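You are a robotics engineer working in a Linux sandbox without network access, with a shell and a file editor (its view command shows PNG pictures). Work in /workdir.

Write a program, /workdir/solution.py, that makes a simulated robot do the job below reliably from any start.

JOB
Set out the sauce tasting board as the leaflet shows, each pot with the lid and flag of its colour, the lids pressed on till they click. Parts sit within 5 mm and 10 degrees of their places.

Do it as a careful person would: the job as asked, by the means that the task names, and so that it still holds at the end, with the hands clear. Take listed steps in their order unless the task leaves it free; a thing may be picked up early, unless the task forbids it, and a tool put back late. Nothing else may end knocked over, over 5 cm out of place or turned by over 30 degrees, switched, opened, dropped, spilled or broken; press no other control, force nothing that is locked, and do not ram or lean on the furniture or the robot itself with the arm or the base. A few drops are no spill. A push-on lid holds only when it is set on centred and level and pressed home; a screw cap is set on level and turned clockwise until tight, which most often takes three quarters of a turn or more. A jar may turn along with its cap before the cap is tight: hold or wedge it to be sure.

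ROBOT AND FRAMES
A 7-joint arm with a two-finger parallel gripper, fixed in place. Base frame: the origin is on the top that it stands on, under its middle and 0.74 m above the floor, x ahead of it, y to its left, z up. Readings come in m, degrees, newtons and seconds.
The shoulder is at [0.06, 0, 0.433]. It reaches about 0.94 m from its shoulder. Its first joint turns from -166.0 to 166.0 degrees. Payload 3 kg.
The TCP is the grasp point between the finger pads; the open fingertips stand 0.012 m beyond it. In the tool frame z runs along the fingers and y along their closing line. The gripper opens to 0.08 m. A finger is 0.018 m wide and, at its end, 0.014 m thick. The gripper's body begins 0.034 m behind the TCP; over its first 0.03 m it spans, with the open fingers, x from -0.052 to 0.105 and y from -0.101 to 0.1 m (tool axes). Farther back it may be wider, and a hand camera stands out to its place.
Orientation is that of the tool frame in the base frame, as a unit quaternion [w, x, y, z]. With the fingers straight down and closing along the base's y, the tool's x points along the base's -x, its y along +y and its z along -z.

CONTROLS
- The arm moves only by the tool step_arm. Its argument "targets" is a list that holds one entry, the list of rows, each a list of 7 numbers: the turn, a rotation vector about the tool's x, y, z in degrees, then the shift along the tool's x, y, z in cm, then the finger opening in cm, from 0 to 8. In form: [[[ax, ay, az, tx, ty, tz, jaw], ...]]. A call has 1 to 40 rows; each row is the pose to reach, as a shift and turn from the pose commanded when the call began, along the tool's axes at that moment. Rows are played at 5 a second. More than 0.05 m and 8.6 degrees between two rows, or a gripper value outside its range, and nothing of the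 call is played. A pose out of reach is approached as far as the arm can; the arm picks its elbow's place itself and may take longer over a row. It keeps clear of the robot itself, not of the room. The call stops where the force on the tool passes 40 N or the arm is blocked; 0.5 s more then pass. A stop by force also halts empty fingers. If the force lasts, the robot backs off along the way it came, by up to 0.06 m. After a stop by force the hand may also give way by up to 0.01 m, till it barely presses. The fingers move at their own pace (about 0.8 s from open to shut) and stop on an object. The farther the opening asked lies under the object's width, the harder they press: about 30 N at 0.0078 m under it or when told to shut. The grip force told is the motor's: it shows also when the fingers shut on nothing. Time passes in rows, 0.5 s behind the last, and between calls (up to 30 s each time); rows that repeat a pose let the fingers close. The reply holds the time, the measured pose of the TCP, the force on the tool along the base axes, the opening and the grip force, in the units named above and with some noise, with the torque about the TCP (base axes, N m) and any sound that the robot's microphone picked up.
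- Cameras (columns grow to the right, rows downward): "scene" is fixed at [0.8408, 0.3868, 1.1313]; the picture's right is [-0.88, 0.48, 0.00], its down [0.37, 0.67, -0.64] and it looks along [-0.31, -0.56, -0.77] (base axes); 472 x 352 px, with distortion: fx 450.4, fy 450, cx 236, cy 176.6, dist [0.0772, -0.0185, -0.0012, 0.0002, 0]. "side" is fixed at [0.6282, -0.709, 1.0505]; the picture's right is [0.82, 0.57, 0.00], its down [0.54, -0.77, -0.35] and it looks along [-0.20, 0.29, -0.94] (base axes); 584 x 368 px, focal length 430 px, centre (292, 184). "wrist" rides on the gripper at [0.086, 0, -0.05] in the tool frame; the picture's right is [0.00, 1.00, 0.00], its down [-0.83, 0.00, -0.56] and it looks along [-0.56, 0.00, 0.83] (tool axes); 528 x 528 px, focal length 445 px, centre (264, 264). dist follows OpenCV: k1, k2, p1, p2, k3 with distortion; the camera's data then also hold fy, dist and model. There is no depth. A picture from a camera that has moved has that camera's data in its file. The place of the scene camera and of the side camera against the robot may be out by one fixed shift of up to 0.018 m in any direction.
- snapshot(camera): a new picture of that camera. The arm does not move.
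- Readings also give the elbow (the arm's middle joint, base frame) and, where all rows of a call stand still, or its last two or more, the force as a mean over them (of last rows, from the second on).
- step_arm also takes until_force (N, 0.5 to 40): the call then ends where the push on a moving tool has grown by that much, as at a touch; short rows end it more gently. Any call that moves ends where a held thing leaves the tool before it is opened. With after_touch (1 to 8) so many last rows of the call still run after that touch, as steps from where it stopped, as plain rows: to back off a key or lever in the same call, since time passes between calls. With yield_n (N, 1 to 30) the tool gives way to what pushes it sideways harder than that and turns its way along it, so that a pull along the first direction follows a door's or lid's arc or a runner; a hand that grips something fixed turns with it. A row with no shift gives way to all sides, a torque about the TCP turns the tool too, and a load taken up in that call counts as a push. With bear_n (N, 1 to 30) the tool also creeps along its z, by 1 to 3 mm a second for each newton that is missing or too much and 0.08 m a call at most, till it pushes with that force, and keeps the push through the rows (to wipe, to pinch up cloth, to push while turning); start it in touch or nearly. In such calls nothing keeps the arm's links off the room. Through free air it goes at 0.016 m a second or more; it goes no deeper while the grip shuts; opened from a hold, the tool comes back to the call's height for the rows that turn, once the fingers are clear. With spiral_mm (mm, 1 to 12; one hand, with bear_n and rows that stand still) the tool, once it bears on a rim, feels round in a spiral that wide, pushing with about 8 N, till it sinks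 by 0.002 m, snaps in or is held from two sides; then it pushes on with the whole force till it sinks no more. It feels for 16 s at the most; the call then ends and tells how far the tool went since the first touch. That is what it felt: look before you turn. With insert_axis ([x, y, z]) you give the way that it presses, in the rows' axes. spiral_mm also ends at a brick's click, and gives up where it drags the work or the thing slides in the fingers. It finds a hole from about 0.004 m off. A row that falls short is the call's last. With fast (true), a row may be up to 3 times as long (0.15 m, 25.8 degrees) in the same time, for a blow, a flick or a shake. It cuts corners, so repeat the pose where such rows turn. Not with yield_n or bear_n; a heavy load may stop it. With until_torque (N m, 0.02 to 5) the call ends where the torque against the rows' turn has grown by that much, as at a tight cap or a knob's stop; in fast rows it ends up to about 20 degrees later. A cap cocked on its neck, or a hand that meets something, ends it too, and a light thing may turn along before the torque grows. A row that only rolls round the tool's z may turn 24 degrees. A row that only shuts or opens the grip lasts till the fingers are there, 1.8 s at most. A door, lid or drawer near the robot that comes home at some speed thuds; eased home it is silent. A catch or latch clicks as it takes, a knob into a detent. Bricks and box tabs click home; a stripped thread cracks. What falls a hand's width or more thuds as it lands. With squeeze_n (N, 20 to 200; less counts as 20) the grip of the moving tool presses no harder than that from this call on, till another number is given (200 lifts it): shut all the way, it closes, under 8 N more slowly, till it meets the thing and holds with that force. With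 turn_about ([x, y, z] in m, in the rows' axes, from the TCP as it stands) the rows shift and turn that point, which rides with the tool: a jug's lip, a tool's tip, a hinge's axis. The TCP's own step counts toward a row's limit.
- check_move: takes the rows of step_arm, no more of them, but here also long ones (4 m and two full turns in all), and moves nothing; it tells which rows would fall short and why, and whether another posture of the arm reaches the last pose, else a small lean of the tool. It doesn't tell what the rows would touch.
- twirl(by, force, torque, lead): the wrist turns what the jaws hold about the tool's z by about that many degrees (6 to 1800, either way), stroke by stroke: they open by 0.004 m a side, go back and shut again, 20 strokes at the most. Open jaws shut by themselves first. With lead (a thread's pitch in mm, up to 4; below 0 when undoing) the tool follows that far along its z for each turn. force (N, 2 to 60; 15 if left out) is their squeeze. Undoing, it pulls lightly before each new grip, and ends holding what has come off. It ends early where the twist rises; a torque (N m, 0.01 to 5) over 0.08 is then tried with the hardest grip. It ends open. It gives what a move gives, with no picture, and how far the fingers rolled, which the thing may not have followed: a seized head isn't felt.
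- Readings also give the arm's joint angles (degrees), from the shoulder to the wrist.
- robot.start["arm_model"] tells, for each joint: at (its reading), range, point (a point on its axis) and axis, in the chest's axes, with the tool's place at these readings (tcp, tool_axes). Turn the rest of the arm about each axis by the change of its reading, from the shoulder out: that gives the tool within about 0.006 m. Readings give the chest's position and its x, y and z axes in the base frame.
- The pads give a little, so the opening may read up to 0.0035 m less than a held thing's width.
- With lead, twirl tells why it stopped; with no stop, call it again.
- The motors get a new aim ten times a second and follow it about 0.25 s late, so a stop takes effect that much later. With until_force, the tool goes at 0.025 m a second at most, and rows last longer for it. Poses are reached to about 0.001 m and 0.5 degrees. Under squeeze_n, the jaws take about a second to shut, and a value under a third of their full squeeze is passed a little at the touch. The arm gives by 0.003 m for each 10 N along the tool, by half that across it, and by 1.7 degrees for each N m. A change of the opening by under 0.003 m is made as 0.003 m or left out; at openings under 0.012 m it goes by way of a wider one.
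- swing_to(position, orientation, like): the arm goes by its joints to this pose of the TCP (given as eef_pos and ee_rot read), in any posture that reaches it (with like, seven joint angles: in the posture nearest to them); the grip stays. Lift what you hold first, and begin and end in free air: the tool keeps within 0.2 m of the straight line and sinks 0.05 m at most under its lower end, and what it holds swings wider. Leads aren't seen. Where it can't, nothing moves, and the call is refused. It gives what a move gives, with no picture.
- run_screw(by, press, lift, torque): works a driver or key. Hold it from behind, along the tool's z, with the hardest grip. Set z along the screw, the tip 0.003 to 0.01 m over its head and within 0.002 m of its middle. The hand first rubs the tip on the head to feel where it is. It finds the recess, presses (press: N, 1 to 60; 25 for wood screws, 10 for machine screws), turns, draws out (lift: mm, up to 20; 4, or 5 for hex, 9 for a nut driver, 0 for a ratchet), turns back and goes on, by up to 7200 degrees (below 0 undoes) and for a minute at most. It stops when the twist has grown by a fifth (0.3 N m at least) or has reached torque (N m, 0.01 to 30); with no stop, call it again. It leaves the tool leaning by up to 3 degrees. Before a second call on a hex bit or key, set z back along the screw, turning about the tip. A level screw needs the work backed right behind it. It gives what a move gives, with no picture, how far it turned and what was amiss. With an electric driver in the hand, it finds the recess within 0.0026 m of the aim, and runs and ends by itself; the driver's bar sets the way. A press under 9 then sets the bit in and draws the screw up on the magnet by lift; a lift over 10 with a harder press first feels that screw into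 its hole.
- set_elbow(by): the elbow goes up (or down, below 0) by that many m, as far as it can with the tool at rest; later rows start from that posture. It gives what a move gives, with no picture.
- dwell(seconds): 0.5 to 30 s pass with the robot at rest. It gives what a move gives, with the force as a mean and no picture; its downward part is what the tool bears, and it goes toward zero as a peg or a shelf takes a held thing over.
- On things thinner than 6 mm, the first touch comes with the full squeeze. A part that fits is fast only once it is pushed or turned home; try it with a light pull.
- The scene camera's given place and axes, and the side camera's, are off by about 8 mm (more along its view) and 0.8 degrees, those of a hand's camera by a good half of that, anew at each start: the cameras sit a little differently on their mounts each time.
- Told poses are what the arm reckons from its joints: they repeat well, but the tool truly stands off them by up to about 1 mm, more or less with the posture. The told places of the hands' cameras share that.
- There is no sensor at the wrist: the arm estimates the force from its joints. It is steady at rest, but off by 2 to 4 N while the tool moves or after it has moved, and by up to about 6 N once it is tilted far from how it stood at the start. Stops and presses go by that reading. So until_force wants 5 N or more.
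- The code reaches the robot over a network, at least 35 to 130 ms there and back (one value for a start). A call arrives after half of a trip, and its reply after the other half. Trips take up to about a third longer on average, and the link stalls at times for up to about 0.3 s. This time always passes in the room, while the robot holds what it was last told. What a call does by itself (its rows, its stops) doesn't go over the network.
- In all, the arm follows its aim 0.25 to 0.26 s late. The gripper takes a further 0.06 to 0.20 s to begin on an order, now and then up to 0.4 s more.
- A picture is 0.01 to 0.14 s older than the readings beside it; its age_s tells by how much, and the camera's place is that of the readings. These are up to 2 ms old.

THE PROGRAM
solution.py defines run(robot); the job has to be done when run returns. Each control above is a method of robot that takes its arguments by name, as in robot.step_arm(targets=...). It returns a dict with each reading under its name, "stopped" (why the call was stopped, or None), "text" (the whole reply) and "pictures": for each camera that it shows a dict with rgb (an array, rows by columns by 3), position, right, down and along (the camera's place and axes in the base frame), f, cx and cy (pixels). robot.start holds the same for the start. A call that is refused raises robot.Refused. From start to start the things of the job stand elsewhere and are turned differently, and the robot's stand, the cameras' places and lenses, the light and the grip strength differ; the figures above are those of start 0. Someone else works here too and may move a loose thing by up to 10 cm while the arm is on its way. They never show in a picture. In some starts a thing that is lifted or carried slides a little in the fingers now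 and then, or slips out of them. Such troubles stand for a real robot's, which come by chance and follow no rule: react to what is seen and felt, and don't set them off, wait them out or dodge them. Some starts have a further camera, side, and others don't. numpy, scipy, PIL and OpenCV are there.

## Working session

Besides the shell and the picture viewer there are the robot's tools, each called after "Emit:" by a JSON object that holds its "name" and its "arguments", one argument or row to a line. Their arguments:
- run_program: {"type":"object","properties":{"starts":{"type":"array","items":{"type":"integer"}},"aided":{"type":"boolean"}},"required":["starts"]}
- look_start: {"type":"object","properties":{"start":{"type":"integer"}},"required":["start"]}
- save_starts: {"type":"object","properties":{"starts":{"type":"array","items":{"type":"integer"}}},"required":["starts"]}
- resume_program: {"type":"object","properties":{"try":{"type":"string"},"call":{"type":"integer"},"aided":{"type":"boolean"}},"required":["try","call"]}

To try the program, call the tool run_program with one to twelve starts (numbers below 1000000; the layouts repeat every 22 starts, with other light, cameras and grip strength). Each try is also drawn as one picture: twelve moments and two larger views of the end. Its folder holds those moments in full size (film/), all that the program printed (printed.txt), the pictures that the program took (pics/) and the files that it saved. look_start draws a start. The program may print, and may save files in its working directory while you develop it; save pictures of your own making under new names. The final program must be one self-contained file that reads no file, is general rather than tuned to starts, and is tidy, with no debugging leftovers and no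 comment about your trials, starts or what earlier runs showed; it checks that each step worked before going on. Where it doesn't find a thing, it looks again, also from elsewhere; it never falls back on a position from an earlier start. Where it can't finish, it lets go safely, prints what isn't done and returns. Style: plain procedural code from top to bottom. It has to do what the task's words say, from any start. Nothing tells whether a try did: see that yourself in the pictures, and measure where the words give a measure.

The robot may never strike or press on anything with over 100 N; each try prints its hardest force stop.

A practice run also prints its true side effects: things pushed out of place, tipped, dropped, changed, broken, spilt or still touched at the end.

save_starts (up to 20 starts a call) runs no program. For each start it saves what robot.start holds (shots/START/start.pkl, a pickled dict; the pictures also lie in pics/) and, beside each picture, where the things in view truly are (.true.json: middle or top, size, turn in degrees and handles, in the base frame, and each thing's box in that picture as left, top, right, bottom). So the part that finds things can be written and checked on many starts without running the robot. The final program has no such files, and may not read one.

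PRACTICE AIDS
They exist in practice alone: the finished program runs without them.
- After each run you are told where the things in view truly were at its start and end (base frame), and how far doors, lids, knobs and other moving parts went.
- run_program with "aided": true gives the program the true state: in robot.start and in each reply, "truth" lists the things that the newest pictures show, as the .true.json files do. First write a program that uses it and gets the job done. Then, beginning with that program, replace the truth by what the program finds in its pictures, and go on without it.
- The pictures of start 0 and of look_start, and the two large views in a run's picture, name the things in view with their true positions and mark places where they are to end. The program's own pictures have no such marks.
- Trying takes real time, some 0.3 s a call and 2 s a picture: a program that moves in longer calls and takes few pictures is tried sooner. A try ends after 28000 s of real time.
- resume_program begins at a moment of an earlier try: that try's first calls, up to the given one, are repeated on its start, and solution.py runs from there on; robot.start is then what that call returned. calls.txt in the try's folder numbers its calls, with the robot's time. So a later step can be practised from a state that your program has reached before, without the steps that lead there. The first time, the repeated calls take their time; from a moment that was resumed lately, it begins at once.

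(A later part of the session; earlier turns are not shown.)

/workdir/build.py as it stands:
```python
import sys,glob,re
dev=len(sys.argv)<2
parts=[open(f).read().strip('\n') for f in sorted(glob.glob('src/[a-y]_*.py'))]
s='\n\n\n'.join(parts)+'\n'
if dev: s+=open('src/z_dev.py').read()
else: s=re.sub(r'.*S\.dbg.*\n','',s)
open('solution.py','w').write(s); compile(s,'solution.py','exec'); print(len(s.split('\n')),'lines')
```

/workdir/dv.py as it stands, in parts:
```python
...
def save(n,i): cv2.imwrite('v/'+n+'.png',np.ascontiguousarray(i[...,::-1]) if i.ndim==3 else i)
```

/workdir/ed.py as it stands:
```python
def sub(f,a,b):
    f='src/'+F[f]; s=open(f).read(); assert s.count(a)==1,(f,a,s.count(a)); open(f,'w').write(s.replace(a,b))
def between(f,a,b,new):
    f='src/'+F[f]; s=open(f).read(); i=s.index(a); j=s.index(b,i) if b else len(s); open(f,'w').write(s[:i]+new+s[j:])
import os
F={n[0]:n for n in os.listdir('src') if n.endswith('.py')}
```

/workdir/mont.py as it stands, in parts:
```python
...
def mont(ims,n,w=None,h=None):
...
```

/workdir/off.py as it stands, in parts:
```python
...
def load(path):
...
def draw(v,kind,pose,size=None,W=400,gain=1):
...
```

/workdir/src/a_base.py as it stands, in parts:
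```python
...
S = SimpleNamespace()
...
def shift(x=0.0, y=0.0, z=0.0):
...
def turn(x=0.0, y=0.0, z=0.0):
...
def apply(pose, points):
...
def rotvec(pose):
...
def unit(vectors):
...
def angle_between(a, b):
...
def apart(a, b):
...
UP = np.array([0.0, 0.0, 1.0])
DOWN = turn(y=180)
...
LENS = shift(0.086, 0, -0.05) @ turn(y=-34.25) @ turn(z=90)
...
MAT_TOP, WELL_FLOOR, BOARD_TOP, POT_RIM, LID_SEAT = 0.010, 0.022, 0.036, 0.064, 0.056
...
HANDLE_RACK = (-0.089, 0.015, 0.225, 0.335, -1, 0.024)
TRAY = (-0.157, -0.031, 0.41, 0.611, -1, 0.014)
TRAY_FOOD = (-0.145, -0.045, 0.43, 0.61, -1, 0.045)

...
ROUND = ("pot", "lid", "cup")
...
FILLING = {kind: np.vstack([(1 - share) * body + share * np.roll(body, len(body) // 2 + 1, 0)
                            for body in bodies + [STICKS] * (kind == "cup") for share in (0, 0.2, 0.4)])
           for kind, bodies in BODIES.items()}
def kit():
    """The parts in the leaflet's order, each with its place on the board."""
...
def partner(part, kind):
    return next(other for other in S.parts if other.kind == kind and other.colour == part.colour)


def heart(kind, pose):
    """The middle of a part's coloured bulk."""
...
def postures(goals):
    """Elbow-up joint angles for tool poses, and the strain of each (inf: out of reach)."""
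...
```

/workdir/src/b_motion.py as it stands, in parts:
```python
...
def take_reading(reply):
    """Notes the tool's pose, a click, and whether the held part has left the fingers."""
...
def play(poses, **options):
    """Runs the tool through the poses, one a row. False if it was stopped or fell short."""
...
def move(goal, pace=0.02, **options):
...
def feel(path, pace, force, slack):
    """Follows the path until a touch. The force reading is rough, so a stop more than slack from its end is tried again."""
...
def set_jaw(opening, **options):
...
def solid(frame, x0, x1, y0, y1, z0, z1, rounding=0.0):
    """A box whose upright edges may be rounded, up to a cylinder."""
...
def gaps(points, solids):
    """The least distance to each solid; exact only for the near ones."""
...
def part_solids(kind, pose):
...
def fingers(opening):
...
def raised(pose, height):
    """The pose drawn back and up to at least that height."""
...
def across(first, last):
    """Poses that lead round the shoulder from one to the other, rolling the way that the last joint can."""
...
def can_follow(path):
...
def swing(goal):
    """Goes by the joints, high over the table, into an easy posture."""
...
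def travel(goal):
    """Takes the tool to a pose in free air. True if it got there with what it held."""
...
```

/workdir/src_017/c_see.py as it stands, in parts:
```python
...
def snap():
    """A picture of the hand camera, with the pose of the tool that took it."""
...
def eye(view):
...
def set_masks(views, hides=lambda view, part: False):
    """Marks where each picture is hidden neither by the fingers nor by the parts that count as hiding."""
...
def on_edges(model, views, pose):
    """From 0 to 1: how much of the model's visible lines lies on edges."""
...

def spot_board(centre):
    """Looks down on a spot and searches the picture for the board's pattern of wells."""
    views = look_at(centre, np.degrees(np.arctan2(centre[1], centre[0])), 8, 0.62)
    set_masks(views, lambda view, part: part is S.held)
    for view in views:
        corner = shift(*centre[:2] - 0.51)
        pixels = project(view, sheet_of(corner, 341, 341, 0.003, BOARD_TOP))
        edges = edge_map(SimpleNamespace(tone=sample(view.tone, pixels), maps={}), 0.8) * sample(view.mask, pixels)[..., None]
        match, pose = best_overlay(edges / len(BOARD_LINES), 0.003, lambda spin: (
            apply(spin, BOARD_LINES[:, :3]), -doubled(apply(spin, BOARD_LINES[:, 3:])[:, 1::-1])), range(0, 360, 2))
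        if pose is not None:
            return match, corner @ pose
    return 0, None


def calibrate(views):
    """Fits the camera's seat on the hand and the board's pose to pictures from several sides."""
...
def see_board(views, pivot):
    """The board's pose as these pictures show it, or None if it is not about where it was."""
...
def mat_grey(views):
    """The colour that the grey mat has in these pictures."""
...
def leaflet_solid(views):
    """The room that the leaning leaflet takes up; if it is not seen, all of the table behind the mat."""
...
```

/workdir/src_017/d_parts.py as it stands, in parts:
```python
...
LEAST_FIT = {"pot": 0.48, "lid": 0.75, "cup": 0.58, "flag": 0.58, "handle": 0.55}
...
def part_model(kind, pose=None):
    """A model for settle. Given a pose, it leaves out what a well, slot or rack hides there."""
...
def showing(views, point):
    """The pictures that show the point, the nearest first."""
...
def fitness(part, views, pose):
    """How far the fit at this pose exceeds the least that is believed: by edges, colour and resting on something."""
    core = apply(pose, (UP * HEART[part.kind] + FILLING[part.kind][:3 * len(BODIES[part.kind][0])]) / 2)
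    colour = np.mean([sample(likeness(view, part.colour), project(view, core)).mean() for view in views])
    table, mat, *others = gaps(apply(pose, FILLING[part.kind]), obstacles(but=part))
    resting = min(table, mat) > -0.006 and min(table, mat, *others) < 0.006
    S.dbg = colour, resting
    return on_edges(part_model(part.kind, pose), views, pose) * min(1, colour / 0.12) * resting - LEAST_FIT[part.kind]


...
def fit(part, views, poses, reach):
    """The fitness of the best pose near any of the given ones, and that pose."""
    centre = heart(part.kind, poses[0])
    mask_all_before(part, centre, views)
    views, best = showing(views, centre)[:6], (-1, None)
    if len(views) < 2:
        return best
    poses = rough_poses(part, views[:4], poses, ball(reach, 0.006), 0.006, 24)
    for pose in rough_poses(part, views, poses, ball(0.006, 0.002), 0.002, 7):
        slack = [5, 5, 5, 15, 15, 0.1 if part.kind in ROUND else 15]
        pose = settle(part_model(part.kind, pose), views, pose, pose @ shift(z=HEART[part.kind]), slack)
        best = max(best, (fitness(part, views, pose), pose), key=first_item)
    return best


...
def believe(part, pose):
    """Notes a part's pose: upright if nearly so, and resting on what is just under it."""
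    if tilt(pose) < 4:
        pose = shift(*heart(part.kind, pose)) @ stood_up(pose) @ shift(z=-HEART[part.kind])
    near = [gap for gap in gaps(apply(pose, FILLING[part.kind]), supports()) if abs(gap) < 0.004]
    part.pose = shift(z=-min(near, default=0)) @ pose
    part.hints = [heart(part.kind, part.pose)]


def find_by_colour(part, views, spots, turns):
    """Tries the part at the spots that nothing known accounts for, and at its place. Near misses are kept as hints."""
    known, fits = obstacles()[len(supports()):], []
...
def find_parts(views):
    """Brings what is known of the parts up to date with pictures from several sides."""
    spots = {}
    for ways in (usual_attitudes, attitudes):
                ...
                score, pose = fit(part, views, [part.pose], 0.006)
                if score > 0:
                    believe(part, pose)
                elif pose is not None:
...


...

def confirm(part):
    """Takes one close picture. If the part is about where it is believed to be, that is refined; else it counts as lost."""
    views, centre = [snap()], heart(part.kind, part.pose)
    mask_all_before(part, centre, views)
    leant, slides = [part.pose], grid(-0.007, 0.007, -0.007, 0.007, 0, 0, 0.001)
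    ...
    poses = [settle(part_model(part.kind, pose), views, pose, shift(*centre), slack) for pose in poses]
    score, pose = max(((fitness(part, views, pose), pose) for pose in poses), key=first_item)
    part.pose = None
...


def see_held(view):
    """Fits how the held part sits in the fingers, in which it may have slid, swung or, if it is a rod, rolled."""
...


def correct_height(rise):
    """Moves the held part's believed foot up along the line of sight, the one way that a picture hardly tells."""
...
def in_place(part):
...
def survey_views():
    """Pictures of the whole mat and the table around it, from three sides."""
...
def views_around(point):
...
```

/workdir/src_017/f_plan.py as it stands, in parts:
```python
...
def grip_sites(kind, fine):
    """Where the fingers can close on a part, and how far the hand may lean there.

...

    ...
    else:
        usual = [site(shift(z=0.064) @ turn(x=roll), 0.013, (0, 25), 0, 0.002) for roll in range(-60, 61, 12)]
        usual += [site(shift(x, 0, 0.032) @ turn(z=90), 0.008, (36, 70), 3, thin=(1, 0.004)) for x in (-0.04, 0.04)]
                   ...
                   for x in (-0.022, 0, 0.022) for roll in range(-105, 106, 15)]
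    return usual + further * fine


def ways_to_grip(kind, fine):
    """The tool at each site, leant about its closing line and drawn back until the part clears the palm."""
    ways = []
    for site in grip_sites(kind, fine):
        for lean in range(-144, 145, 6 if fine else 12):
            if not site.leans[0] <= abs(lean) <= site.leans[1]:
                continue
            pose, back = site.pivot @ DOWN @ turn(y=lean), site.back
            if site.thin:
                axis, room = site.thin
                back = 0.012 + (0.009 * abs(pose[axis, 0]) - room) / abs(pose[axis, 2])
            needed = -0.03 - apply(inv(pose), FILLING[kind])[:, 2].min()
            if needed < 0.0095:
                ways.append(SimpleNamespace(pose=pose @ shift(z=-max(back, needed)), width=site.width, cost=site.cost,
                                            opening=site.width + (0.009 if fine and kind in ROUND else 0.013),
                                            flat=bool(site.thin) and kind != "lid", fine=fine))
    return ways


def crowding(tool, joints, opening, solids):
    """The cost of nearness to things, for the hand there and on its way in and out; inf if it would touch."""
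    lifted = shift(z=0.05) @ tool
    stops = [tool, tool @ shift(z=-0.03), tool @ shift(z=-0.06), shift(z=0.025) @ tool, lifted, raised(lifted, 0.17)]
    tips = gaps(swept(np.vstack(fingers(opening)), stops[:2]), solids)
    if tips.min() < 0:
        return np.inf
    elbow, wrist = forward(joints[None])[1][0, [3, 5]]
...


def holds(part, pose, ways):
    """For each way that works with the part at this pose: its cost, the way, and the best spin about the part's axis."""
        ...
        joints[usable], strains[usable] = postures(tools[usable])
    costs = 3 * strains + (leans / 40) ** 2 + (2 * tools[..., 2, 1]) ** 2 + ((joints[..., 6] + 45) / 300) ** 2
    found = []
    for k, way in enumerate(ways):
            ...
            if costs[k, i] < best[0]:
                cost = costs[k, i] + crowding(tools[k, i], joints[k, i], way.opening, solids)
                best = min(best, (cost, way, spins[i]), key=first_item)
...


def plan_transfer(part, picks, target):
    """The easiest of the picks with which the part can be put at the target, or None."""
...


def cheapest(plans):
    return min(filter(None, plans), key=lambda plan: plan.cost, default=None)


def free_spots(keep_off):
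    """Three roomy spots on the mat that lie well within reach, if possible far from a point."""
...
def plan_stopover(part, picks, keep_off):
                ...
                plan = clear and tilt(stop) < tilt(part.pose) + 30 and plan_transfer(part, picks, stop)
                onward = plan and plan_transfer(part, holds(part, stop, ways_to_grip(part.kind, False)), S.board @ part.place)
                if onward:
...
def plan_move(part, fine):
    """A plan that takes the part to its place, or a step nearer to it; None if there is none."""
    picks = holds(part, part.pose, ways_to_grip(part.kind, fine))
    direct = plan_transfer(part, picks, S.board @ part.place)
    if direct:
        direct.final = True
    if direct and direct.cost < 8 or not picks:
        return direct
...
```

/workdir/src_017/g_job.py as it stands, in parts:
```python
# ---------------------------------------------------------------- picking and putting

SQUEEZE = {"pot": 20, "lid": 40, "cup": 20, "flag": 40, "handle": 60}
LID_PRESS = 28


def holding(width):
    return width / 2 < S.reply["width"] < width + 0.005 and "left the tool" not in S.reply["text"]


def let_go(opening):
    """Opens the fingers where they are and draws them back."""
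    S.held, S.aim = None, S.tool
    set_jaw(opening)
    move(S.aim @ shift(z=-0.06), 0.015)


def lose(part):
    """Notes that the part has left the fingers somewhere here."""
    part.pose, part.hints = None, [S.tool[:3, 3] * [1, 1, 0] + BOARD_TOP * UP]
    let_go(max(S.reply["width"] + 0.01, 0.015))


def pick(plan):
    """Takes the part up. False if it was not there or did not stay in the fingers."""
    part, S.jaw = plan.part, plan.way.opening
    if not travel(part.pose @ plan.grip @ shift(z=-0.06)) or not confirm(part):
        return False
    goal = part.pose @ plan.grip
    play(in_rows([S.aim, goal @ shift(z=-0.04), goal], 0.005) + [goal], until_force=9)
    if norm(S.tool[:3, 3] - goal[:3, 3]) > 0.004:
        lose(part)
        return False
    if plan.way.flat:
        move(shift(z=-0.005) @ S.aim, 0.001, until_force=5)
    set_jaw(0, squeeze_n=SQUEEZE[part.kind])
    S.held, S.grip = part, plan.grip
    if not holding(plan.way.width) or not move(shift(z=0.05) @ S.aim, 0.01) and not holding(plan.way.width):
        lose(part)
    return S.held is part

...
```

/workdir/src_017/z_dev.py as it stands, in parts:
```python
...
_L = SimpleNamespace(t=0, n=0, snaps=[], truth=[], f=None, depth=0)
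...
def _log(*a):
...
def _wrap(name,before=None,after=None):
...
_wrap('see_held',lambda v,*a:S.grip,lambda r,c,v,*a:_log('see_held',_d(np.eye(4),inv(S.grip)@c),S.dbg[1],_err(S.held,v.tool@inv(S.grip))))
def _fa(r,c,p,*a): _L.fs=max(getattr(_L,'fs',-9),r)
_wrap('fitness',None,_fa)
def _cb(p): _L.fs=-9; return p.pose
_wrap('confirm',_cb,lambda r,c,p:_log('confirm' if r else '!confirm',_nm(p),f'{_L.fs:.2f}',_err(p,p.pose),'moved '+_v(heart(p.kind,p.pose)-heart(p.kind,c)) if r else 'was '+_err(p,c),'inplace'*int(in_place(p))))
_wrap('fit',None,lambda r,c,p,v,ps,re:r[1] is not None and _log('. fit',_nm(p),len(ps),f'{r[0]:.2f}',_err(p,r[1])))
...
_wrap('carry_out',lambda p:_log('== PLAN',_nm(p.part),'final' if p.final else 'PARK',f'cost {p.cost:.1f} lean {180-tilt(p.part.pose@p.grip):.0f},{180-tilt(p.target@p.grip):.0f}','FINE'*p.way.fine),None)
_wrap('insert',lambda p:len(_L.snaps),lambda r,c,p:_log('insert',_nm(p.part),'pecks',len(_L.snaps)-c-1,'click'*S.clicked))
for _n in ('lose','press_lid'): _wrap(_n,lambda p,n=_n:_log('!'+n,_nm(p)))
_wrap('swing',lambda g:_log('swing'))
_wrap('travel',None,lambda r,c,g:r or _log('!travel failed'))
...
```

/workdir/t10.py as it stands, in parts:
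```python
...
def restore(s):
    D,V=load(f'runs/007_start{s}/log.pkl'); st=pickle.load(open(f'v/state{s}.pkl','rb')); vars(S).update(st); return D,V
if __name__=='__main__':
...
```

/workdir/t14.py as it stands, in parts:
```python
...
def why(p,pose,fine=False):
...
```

```bash
cd /workdir && grep -n "spiral" ex_spiral.py | cut -c1-220; python3 - <<'EOF'
exec(open('ed.py').read())
between('d','def confirm(part):','    views, centre','''def confirm(part):
    """Takes one close picture and refines the part's pose. If it does not show there, the part counts as lost,
    unless pictures from several sides have already answered that doubt."""
''')
between('d','    score, pose = max(((fitness(part, views, pose), pose) for pose in poses)','def see_held','''    score, pose = max(((on_edges(part_model(part.kind, pose), views, pose), pose) for pose in poses), key=first_item)
    S.dbg = score - LEAST_FIT[part.kind]
    if score > LEAST_FIT[part.kind] - 0.1:
        believe(part, pose)
    elif part.doubted is None or norm(part.doubted - centre) > 0.004:
        part.pose, part.doubted = None, centre
    return part.pose is not None


''')
sub('d',"    S.dbg = colour, resting\n","")
sub('d','''    part.hints = [heart(part.kind, part.pose)]
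''','''    part.hints = [heart(part.kind, part.pose)]
    twin = partner(part, part.kind)
    if twin and apart(part.pose, S.board @ twin.place) < 0.01 and not in_place(twin):
        part.place, twin.place = twin.place, part.place
''')
sub('a','''    return next(other for other in S.parts if other.kind == kind and other.colour == part.colour)''',
'''    """The other part of that kind which has this one's colour, if there is one."""
    return next((other for other in S.parts if other is not part and (other.kind, other.colour) == (kind, part.colour)), None)''')
sub('d','''                if score > 0:
                    believe(part, pose)''','''                if score > -0.1 * in_place(part):
                    believe(part, pose)''')
sub('c','def spot_board(centre):','def spot_board(centre, headings):')
sub('c','[:, 1::-1])), range(0, 360, 2))','[:, 1::-1])), headings)')

between('f','        usual = [site(shift(z=0.064) @ turn(x=roll)','    return usual + further','''        legs = [shift(x, 0, 0.032) @ turn(z=90) for x in (-0.04, 0.04)]
        usual = [site(shift(z=0.064) @ turn(x=roll), 0.013, (0, 0)) for roll in range(-48, 49, 6)]
        usual += [site(shift(z=0.064) @ turn(x=roll), 0.013, (1, 25), 2.5, 0.002) for roll in range(-48, 49, 12)]
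        usual += [site(leg, 0.008, (36, 70), 4, thin=(1, 0.004)) for leg in legs]
        further = [site(shift(x, 0, 0.064) @ turn(x=roll), 0.013, (0, 30), 4, 0.007)
                   for x in (-0.022, 0, 0.022) for roll in range(-120, 121, 15)]
        further += [site(leg, 0.008, (71, 120), 4, thin=(1, 0.004)) for leg in legs]
''')
between('f','def ways_to_grip','def crowding','''def ways_to_grip(kind, fine):
    """The tool at each site, leant about its closing line and drawn back until the part clears the palm.

    blind: the cost of the camera seeing the held part too nearly along its axis to line it up.
    """
    ways = []
    for site in grip_sites(kind, fine):
        for lean in range(-144, 145, 6 if fine else 12):
            if not site.leans[0] <= abs(lean) <= site.leans[1]:
                continue
            pose, back = site.pivot @ DOWN @ turn(y=lean), site.back
            if site.thin:
                axis, room = site.thin
                back = 0.012 + (0.009 * abs(pose[axis, 0]) - room) / abs(pose[axis, 2])
            needed = -0.03 - apply(inv(pose), FILLING[kind])[:, 2].min()
            pose = pose @ shift(z=-max(back, needed))
            blind = np.clip((35 if kind == "handle" else 26) - angle_between((pose @ LENS)[:3, 3], UP), 0, 10) * 0.8
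            if needed < 0.0095:
                ways.append(SimpleNamespace(pose=pose, width=site.width, cost=site.cost, blind=blind, fine=fine,
                                            opening=site.width + (0.009 if fine and kind in ROUND else 0.013),
                                            flat=bool(site.thin) and kind != "lid"))
    return ways


''')
sub('f','''    costs = 3 * strains + (leans / 40) ** 2 + (2 * tools[..., 2, 1]) ** 2 + ((joints[..., 6] + 45) / 300) ** 2
''','''    cramped = (strains < np.inf) & (joints[..., 3] > 150)
    if cramped.any():
        for drawn_back in (tools[cramped] @ shift(z=-0.06), shift(z=0.04) @ tools[cramped]):
            strains[cramped] += postures(drawn_back)[1] / 4
    costs = 3 * strains + (leans / 40) ** 2 + (2 * tools[..., 2, 1]) ** 2 + ((joints[..., 6] + 45) / 300) ** 2
    costs += 2.5 * sum(norm((tools - failed) * [1, 1, 1, 20], axis=(2, 3)) < 0.5 for failed in S.failed)
''')
between('f','def plan_transfer','def cheapest','''def in_the_way(part, pose):
    """The other parts that take up the room of this one at that pose."""
    return [other for other in S.parts if other is not part and other.pose is not None and not in_place(other)
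            and gaps(apply(pose, FILLING[part.kind]), part_solids(other.kind, other.pose)).min() < 0]


def plan_transfer(part, picks, stop=None):
    """The easiest of the picks with which the part can be put at the stop, else at its place; None if there is none."""
    final = stop is None
    target = S.board @ part.place if final else stop
    puts = holds(part, target, [way for _, way, _ in picks]) if picks and not in_the_way(part, target) else []
    return cheapest(SimpleNamespace(part=part, way=way, grip=spin @ way.pose, target=target @ last_spin @ inv(spin),
                                    cost=way.cost + way.blind * final + cost + last_cost, final=final)
                    for cost, way, spin in picks for last_cost, last_way, last_spin in puts if last_way is way)


''')
sub('f',"ways_to_grip(part.kind, False)), S.board @ part.place)","ways_to_grip(part.kind, False)))")
sub('f','''    direct = plan_transfer(part, picks, S.board @ part.place)
    if direct:
        direct.final = True
''','''    direct = plan_transfer(part, picks)
''')
open('src/g_job.py','w').write('''# ---------------------------------------------------------------- picking and putting

SQUEEZE = {"pot": 20, "lid": 40, "cup": 20, "flag": 40, "handle": 60}
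PUSH = {"pot": 10, "lid": 27, "cup": 10, "flag": 12, "handle": 14}
ASIDE = ((0, 0), (0, 0), (1, 0), (-1, 0), (0, 1), (0, -1), (2, 0), (-2, 0), (1, 1), (-1, -1), (1, -1), (-1, 1), (0, 2), (0, -2))


def let_go(opening):
    """Opens the fingers where they are and draws them back."""
    S.held, S.aim = None, S.tool
    set_jaw(opening)
    move(S.aim @ shift(z=-0.06), 0.015)


def reach_for(plan):
    """Brings the open hand before the part, in a posture from which the arm can carry it all the way."""
    grasp, put, S.jaw = plan.part.pose @ plan.grip, plan.target @ plan.grip, plan.way.opening
    before = grasp @ shift(z=-0.06)
    if travel(before) and can_follow([grasp, *across(raised(grasp, 0.16), raised(put, 0.16)), put]):
        return True
    swing(before)
    return travel(before)


def pick(plan):
    """Takes the part up. False if it was not there or did not stay firmly in the fingers."""
    part = plan.part
    if not reach_for(plan) or not confirm(part):
        return False
    grasp = part.pose @ plan.grip
    if not feel([grasp @ shift(z=-0.04), grasp], 0.005, 9, 0.004):
        lose(part)
        let_go(plan.way.opening)
        return False
    if plan.way.flat:
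        move(shift(z=-0.005) @ S.aim, 0.001, until_force=5)
    set_jaw(0, squeeze_n=SQUEEZE[part.kind])
    if not plan.way.width / 2 < S.reply["width"] < plan.way.width + 0.007:
        lose(part)
        return False
    S.held, S.width = part, S.reply["width"]
    S.grip = plan.grip @ shift(*(inv(grasp) @ S.tool)[:3, 3] * [1, 0, 1])
    move(shift(z=0.04) @ S.aim, 0.01)
    if S.held and part.kind in ROUND and S.reply["width"] < S.width - 0.0015:
        feel([grasp], 0.005, 6, 0.02)
        lose(part)
    return S.held is part


def follow_board(pose):
    """Notes the board's pose, if it was seen; what is set out on it goes along."""
    if pose is not None:
        for part in list(filter(in_place, S.parts)):
            part.pose = pose @ inv(S.board) @ part.pose
        S.board = pose
    return pose is not None


def find_board_again():
    before = S.board
    follow_board(spot_board(before[:3, 3], rotvec(before)[2] + np.arange(-60, 61))[1])
    return follow_board(see_board(views_around(S.board[:3, 3]), S.board)) or not follow_board(before)


def line_up():
    """Fits the held part and the board to a new picture. False if the board does not show where it was."""
    view = snap()
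    see_held(view)
    return follow_board(see_board([view], S.board @ S.held.place))


def insert(plan):
    """Lines the held part up with its place by eye and lowers it in. True once it has sunk all the way.

    Where it lands on the rim it tries again: a lid or flag by feeling round, the others a little aside.
    """
    part, place = plan.part, inv(S.board) @ plan.target
    depth = POT_RIM - LID_SEAT if part.kind == "lid" else BOARD_TOP - WELL_FLOOR
    stride = {"pot": 0.002, "cup": 0.002, "handle": 0.0013}.get(part.kind, 0.0007)

    def over(height):
        return shift(z=depth + height) @ S.board @ place @ S.grip

    def sunk():
        return over(0)[2, 3] - S.tool[2, 3]

    if not travel(over(0.03)) or not (line_up() or find_board_again() and S.held and travel(over(0.03))):
        return False
    S.clicked = False
    for attempt, steps in enumerate(ASIDE):
        if feel([over(0.007)], 0.005, 8, 0.003) and S.held:
            line_up()
            aside = shift(*unit(S.tool[:2, :2].T).T @ steps * stride)
            feel([aside @ over(0.004), aside @ over(-depth - 0.005)], 0.002, 6, depth + 0.008)
            if S.held and sunk() < 0.003 and attempt > 1 and part.kind in ("lid", "flag"):
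                play([S.aim] * 3, bear_n=10, spiral_mm=3.5, insert_axis=(-S.aim[2, :3]).tolist())
                S.aim = S.tool
            if S.held and sunk() > 0.003 and (part.kind == "lid" or sunk() < depth - 0.001):
                move(shift(z=sunk() - depth - 0.0005 * PUSH[part.kind]) @ S.aim, 0.002, until_force=PUSH[part.kind])
        part.pressed = part.pressed or S.clicked
        if not S.held or sunk() > depth - 0.004:
            return S.held is part
        if sunk() < -0.002 or part.kind == "flag" and abs(sunk()) > 0.001:
            correct_height(sunk())
    return False


def press_lid(lid):
    """Presses with shut fingers on the middle of a lid that lies on its pot."""
    way = SimpleNamespace(pose=shift(z=0.028) @ DOWN, opening=0, fine=False)
    for _, _, spin in holds(lid, lid.pose, [way]):
        S.jaw, S.clicked = 0, False
        if travel(lid.pose @ spin @ way.pose @ shift(z=-0.03)):
            feel([S.aim @ shift(z=0.055)], 0.003, PUSH["lid"] + 3, 0.025)
            lid.pressed = S.clicked
            let_go(0.015)
            confirm(lid)


def set_down(plan):
    """Lowers the held part until it touches. True if it is still held then."""
    if not travel(shift(z=0.03) @ plan.target @ S.grip):
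        return False
    see_held(snap())
    feel([shift(z=height) @ plan.target @ S.grip for height in (0.015, -0.012)], 0.003, 6, 0.017)
    return S.held is plan.part


def put_aside():
    """Stands the held part on a free spot of the mat and lets go of it."""
    part = S.held
    way = SimpleNamespace(pose=S.grip, opening=S.width + 0.013, cost=0, blind=0, fine=False)
    plan = cheapest(plan_transfer(part, [(0, way, np.eye(4))], shift(*spot)) for spot in free_spots(np.zeros(3)))
    move(shift(z=0.03) @ S.aim, 0.01)
    if S.held and not (plan and set_down(plan)) and S.held:
        feel([shift(z=-S.aim[2, 3]) @ S.aim], 0.005, 6, 0.07)
    lose(part)
    let_go(S.reply["width"] + 0.013)


def carry_out(plan):
    """Moves the part as planned and checks it. Grips that failed are noted, so that others are preferred next time."""
    part, tools = plan.part, [plan.part.pose @ plan.grip, plan.target @ plan.grip]
    if pick(plan) and (insert if plan.final else set_down)(plan):
        believe(part, S.board @ part.place if plan.final else plan.target)
        let_go(plan.way.opening)
        if confirm(part) and plan.final and not in_place(part):
            lose(part)
        if in_place(part) and not done(part):
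            press_lid(part)
    elif S.held:
        S.failed += tools
        put_aside()
    else:
        S.failed += tools[:1]
        if S.jaw == 0:
            let_go(S.reply["width"] + 0.013)


# ---------------------------------------------------------------- the job

def find_station():
    """Finds the board, then from several sides the camera's true seat, the leaflet and the parts."""
    fixed = [picture for name, picture in S.robot.start["pictures"].items() if name != "wrist"]
    aims = [picture["position"] - picture["along"] * picture["position"][2] / picture["along"][2] for picture in fixed]
    for centre in aims + [apply(turn(z=bearing), [0.45, 0, 0]) for bearing in (-60, -20, 20, 60)]:
        match, pose = spot_board(centre, range(0, 360, 2))
        if match > 0.45:
            S.board = S.station = pose
            views = survey_views()
            if calibrate(views):
                S.station = shift(z=-S.board[2, 3]) @ S.board
                S.grey = mat_grey(views)
                S.beside = [solid(S.station, *TRAY), solid(S.station, *TRAY_FOOD), leaflet_solid(views)]
                find_parts(views)
                return True
            S.lens = LENS
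    return False


def look_over(views):
    if views:
        follow_board(see_board(views, S.board))
        find_parts(views)


def search(part):
    """Looks where the part may be, then over the whole table, then closely at what that hints at."""
    for everywhere in (False, True):
        if everywhere and part.pose is None:
            look_over(survey_views())
        for hint in part.hints:
            if part.pose is None:
                look_over(views_around(hint))


def done(part):
    return in_place(part) and (part.kind != "lid" or part.pressed)


def do_step(kind):
    """Sets out all parts of a kind, the easiest first. True if all of them are done."""
    parts = [part for part in S.parts if part.kind == kind]
    for _ in range(10 + len(parts)):
        for part in parts:
            search(part)
        todo = [part for part in parts if part.pose is not None and not done(part)
                and (kind != "lid" or in_place(partner(part, "pot")))]
        plan = (cheapest(plan_move(part, False) for part in todo) or cheapest(plan_move(part, True) for part in todo)
                or cheapest(map(plan_clearing, todo)))
        if not plan:
            break
        carry_out(plan)
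    return all(map(done, parts))


def set_out():
    """Takes the steps in their order, each only after the one before, then looks everything over and mends what is amiss."""
    for part in S.parts:
        search(part)
    for _ in range(3):
        all(map(do_step, ("pot", "lid", "flag", "cup", "handle")))
        look_over(survey_views())
        if all(map(done, S.parts)):
            return


def run(robot):
    S.robot, S.parts, S.held, S.jaw, S.clicked, S.failed = robot, kit(), None, 0.08, False, []
    S.lens, S.board, S.station, S.beside = LENS, np.eye(4), np.eye(4), []
    take_reading(robot.start)
    S.aim = S.tool
    try:
        move(raised(S.aim, 0.4), 0.04)
        if find_station():
            set_out()
        else:
            print("The board was not found.")
    except robot.Refused as refusal:
        print(f"A move was refused: {refusal}")
        if S.held:
            put_aside()
    left = [f"{part.colour} {part.kind}" for part in S.parts if not done(part)]
    print("Not done: " + ", ".join(left) if left else "The board is set out.")
''')
sub('z',"def _fa(r,c,p,*a): _L.fs=max(getattr(_L,'fs',-9),r)\n_wrap('fitness',None,_fa)\n","")
sub('z',"f'{_L.fs:.2f}'","f'{S.dbg:.2f}'")
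sub('z',"_log('insert',","_log('insert' if r else '!insert',")
sub('z',"_wrap('swing',lambda g:_log('swing'))","_wrap('swing',lambda g:_log('!swingheld x' if S.held else 'swing'))\n_wrap('put_aside',lambda:_log('!put_aside x'))\n_wrap('find_board_again',lambda:_log('!board_again x'))\n_wrap('correct_height',lambda r:abs(r)>.001 and _log('correct_height',round(r*1000,1)))")
EOF
sed -i 's/vars(S).update(st); return D,V/vars(S).update(st); S.failed=[]; [setattr(p,"doubted",None) for p in S.parts]; return D,V/' t10.py
sed -i 's/    vars(S).update(copy.deepcopy(e\[.state.\]));/    S.failed=[]; vars(S).update(copy.deepcopy(e["state"]));/' off.py
python3 build.py; (python3 t13.py 0 1 2 4 5 6 > /tmp/a.txt &  python3 t13.py 7 8 9 10 11 12 > /tmp/b.txt; wait); cat /tmp/a.txt /tmp/b.txt
```

```text
22:            t=_L.t; play([S.aim]*3,bear_n=10,spiral_mm=5); S.aim=S.tool
23:            _log('EXP   spiral',off(),f'sunk {sunk()*1e3:.1f} {_L.t-t:.0f}s',S.reply['stopped'])
1455 lines
0 gC*PARK* 16.8(12,10) gC*PARK* 7.9(26,60) bH 6.9(24,24) bH 9.0(38,38) 33s
1 yP*PARK*FINE 19.3(19,10) yP*PARK* 8.0(23,60) bH 6.9(24,24) bH 9.0(38,38) 33s
2 bH 9.2(24,24) bH 7.8(33,33) 25s
4 oC*PARK* 7.1(27,60) bH 6.4(24,24) bH 6.8(30,30) 27s
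5 bH 9.2(24,24) bH 7.8(33,33) 23s
6 bH 7.0(24,24) bH 9.0(38,38) 20s
7 gC*PARK* 17.4(18,22) gC*PARK* 7.8(26,60) bH 9.3(24,24) bH 7.8(33,33) 34s
8 gC*PARK* 4.2(12,12) yP 3.8(36,36) oC*PARK*FINE 22.2(18,17) oC 15.2(26,60) bH 3.9(6,6) bH 4.1(6,6) 28s
9 gC*PARK* 16.9(15,2) gC*PARK* 7.5(26,60) bH 7.0(24,24) bH 9.0(38,38) 35s
10 gP*PARK* 11.0(27,26) gP 5.8(47,36) bH 6.9(24,24) bH 9.1(38,38) 32s
11 oP*PARK* 8.3(21,60) bH 6.6(24,24) bH 8.1(38,38) 29s
12 oP*PARK* 9.3(24,23) oP 4.5(47,36) gP*PARK*FINE 10.7(39,48) ['red']lid NONE bH 9.2(24,24) bH 7.8(33,33) 33s
```

```bash
cd /workdir
cat > t30.py <<'EOF'
exec(open('t14.py').read())
D,V=restore(12); p=S.parts[6]
for q in S.parts[:4]: q.pose=S.board@q.place
print(p.colour,p.kind,'base',heart(p.kind,p.pose)*1e3,'station',apply(inv(S.station),heart(p.kind,p.pose))*1000,'axis',(inv(S.station)@p.pose)[:3,2])
why(p,p.pose); why(p,p.pose,True)
set_masks(V); v=showing(V,heart(p.kind,p.pose))
save(mont([draw(x,'lid',p.pose,size=330,W=450) for x in v[:2]],2),'v/a.png')
EOF
cat dv.py | grep -n "def save\|def mont" -A3; python3 t30.py; python3 - <<'EOF'
import json,glob
for s in range(22):
    T={}
    for f in glob.glob(f'/workdir/shots/{s}/pics/*.true.json')+glob.glob(f'/workdir/shots/{s+22}/pics/*.true.json')[:0]:
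        d=json.load(open(f)); d=d if isinstance(d,list) else d.get('things',d)
        for t in d: T[t['name']]=t
    o=[]
    for n,t in T.items():
        if 'centre' not in t or n.split()[-1] not in('pot','lid','cup'): continue
        x,y,z=t['centre']; r=((x-.06)**2+y*y)**.5
        if r<.27 or r>.76: o.append(f"{n.split()[0]}_{n.split()[-1]}({x:.3f},{y:.3f}) r{r:.2f} t{t['tilt']}")
    print(s,*o)
EOF
```

```text
13:def save(n,i): cv2.imwrite('v/'+n+'.png',np.ascontiguousarray(i[...,::-1]) if i.ndim==3 else i)
red lid base [236.61  21.77  17.63] station [-38.05 382.58  17.63] axis [-0.  0.  1.]
 unreachable 77 reachable 43
  way4 b24 spin0 lean24 strain0.0 tips tray -4 palm food 4
  way0 b24 spin12 lean24 strain0.1 tips tray -4 palm food 4
  way1 b12 spin12 lean12 strain0.9 tips tray -4 palm bhandle -3
  way3 b12 spin17 lean12 strain1.2 tips bhandle 2 palm bhandle -4
 unreachable 357 reachable 243
  way21 b18 spin0 lean18 strain0.2 tips tray -1 palm stand 3
  way15 b18 spin12 lean18 strain0.1 tips tray -1 palm stand 3
  way22 b24 spin0 lean24 strain0.0 tips food -2 palm food 7
  way14 b24 spin12 lean24 strain0.1 tips food -2 palm food 7
0 maple_pot(0.464,-0.655) r0.77 t0 ginger_pot(0.379,-0.736) r0.80 t0 celery_cup(0.180,-0.792) r0.80 t86 red_lid(0.304,0.023) r0.25 t19
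1 maple_pot(0.523,-0.676) r0.82 t83
2 maple_pot(0.450,-0.722) r0.82 t0
3 maple_pot(0.443,-0.732) r0.83 t0
4 maple_pot(0.513,-0.707) r0.84 t0 ginger_pot(0.364,-0.737) r0.80 t0
5 maple_pot(0.486,-0.728) r0.84 t0 red_lid(0.310,0.031) r0.25 t15
6 maple_pot(0.508,-0.691) r0.82 t19 carrot_cup(0.284,-0.735) r0.77 t0
7 maple_pot(0.388,-0.718) r0.79 t0 celery_cup(0.263,-0.797) r0.82 t86
8 maple_pot(0.740,0.522) r0.86 t0 celery_cup(0.752,0.430) r0.81 t0 carrot_cup(0.838,0.337) r0.85 t86
9 maple_pot(0.461,-0.707) r0.81 t0 ginger_pot(0.364,-0.728) r0.79 t0 red_lid(0.300,0.024) r0.24 t19
10 maple_pot(0.456,-0.666) r0.77 t0 ginger_pot(0.176,-0.759) r0.77 t18 herb_pot(0.305,-0.785) r0.82 t81 red_lid(0.319,0.029) r0.26 t16
11
12 maple_pot(0.413,-0.719) r0.80 t0 herb_pot(0.506,-0.733) r0.86 t21 red_lid(0.237,0.023) r0.18 t2
13 maple_pot(0.522,-0.634) r0.78 t83 ginger_pot(0.356,-0.739) r0.80 t0
14 maple_pot(0.505,-0.728) r0.85 t0 celery_cup(0.333,-0.799) r0.84 t86
15 maple_pot(0.453,-0.725) r0.82 t0
16 maple_pot(0.485,-0.720) r0.84 t0
17 maple_pot(0.393,-0.685) r0.76 t0
18 ginger_pot(0.236,-0.063) r0.19 t0 celery_cup(0.215,0.022) r0.16 t0
19 maple_pot(0.482,-0.691) r0.81 t0 carrot_cup(0.317,-0.738) r0.78 t0
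20 maple_pot(0.532,-0.703) r0.85 t0 ginger_pot(0.439,-0.720) r0.81 t0 celery_cup(0.294,-0.785) r0.82 t86
21 maple_pot(0.433,-0.736) r0.83 t0 ginger_pot(0.315,-0.736) r0.78 t0 celery_cup(0.164,-0.755) r0.76 t86Traceback (most recent call last):
  File "/workdir/t30.py", line 7, in <module>
    save(mont([draw(x,'lid',p.pose,size=330,W=450) for x in v[:2]],2),'v/a.png')
    ~~~~^^^^^^^^^^^^^^^^^^^^^^^^^^^^^^^^^^^^^^^^^^^^^^^^^^^^^^^^^^^^^^^^^^^^^^^^
  File "/workdir/dv.py", line 13, in save
    def save(n,i): cv2.imwrite('v/'+n+'.png',np.ascontiguousarray(i[...,::-1]) if i.ndim==3 else i)
                               ~~~~^~
numpy._core._exceptions._UFuncNoLoopError: ufunc 'add' did not contain a loop with signature matching types (dtype('<U2'), dtype('uint8')) -> None
```

```bash
cd /workdir && sed -i "s/save(mont(\(.*\),2),'v\/a.png')/save('a',np.hstack(\1))/" t30.py && python3 t30.py >/dev/null
```

```text
(no output)
```

View /workdir/v/a.png

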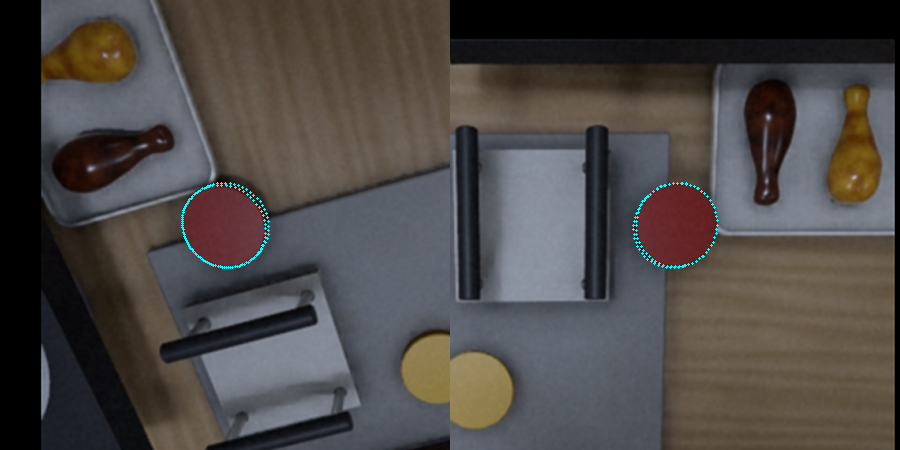

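```bash
cd /workdir && python3 - <<'EOF'
exec(open('ed.py').read())
sub('a',"TRAY = (-0.157, -0.031, 0.41, 0.611, -1, 0.014)","TRAY = (-0.157, -0.031, 0.41, 0.611, -1, 0.013, 0.015)")
sub('a',"0.43, 0.61, -1, 0.045)","0.43, 0.61, -1, 0.045, 0.018)")
EOF
python3 t30.py; python3 t13.py 12
```

```text
red lid base [236.61  21.77  17.63] station [-38.05 382.58  17.63] axis [-0.  0.  1.]
 unreachable 77 reachable 43
  way4 b24 spin0 lean24 strain0.0 tips tray -4 palm food 4
  way0 b24 spin12 lean24 strain0.1 tips tray -4 palm food 4
  way1 b12 spin12 lean12 strain0.9 tips tray -4 palm bhandle -3
  way3 b12 spin17 lean12 strain1.2 tips bhandle 2 palm bhandle -4
 unreachable 357 reachable 243
  way21 b18 spin0 lean18 strain0.2 tips tray -1 palm stand 3
  way15 b18 spin12 lean18 strain0.1 tips tray -1 palm stand 3
  way22 b24 spin0 lean24 strain0.0 tips food -2 palm food 7
  way14 b24 spin12 lean24 strain0.1 tips food -2 palm food 7
12 oP*PARK* 9.3(24,23) oP 4.5(47,36) gP*PARK*FINE 10.7(39,48) ['red']lid NONE bH 9.2(24,24) bH 7.8(33,33) 34s
```

```bash
cd /workdir && sed -i 's/S.failed=\[\]; \[setattr/S.failed=[]; S.beside[:2]=[solid(S.station,*TRAY),solid(S.station,*TRAY_FOOD)]; [setattr/' t10.py && python3 t30.py; python3 t13.py 12; python3 build.py
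```

```text
red lid base [236.61  21.77  17.63] station [-38.05 382.58  17.63] axis [-0.  0.  1.]
 unreachable 77 reachable 43
  way4 b24 spin0 lean24 strain0.0 tips food -3 palm food 4
  way0 b24 spin12 lean24 strain0.1 tips food -3 palm food 4
  way1 b12 spin12 lean12 strain0.9 tips tray -1 palm bhandle -3
  way0 b24 spin11 lean24 strain0.0 tips food -6 palm bhandle -1
 unreachable 357 reachable 243
  way21 b18 spin0 lean18 strain0.2 tips food 0 palm stand 3
  way15 b18 spin12 lean18 strain0.1 tips food 0 palm stand 3
  way8 b18 spin0 lean18 strain0.2 tips tray -1 palm bhandle 3
  way2 b18 spin12 lean18 strain0.1 tips tray -1 palm bhandle 3
12 oP*PARK* 9.3(24,23) oP 4.5(47,36) gP*PARK*FINE 10.7(39,48) rLFINE 10.6(18,18) bH 9.2(24,24) bH 7.8(33,33) 34s
1455 lines
```

```bash
cd /workdir && python3 - <<'EOF'
exec(open('ed.py').read())
sub('f',"def crowding(tool, joints, opening, solids):","def crowding(tool, joints, way, solids):")
sub('f',"np.vstack(fingers(opening))","np.vstack(fingers(way.opening))")
sub('f',"    if tips.min() < 0:\n","    if tips[:2].min() < 0 or tips.min() < -0.0015 * way.fine:\n")
sub('f',"joints[k, i], way.opening, solids)","joints[k, i], way, solids)")
EOF
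python3 build.py
```

```text
1455 lines
```

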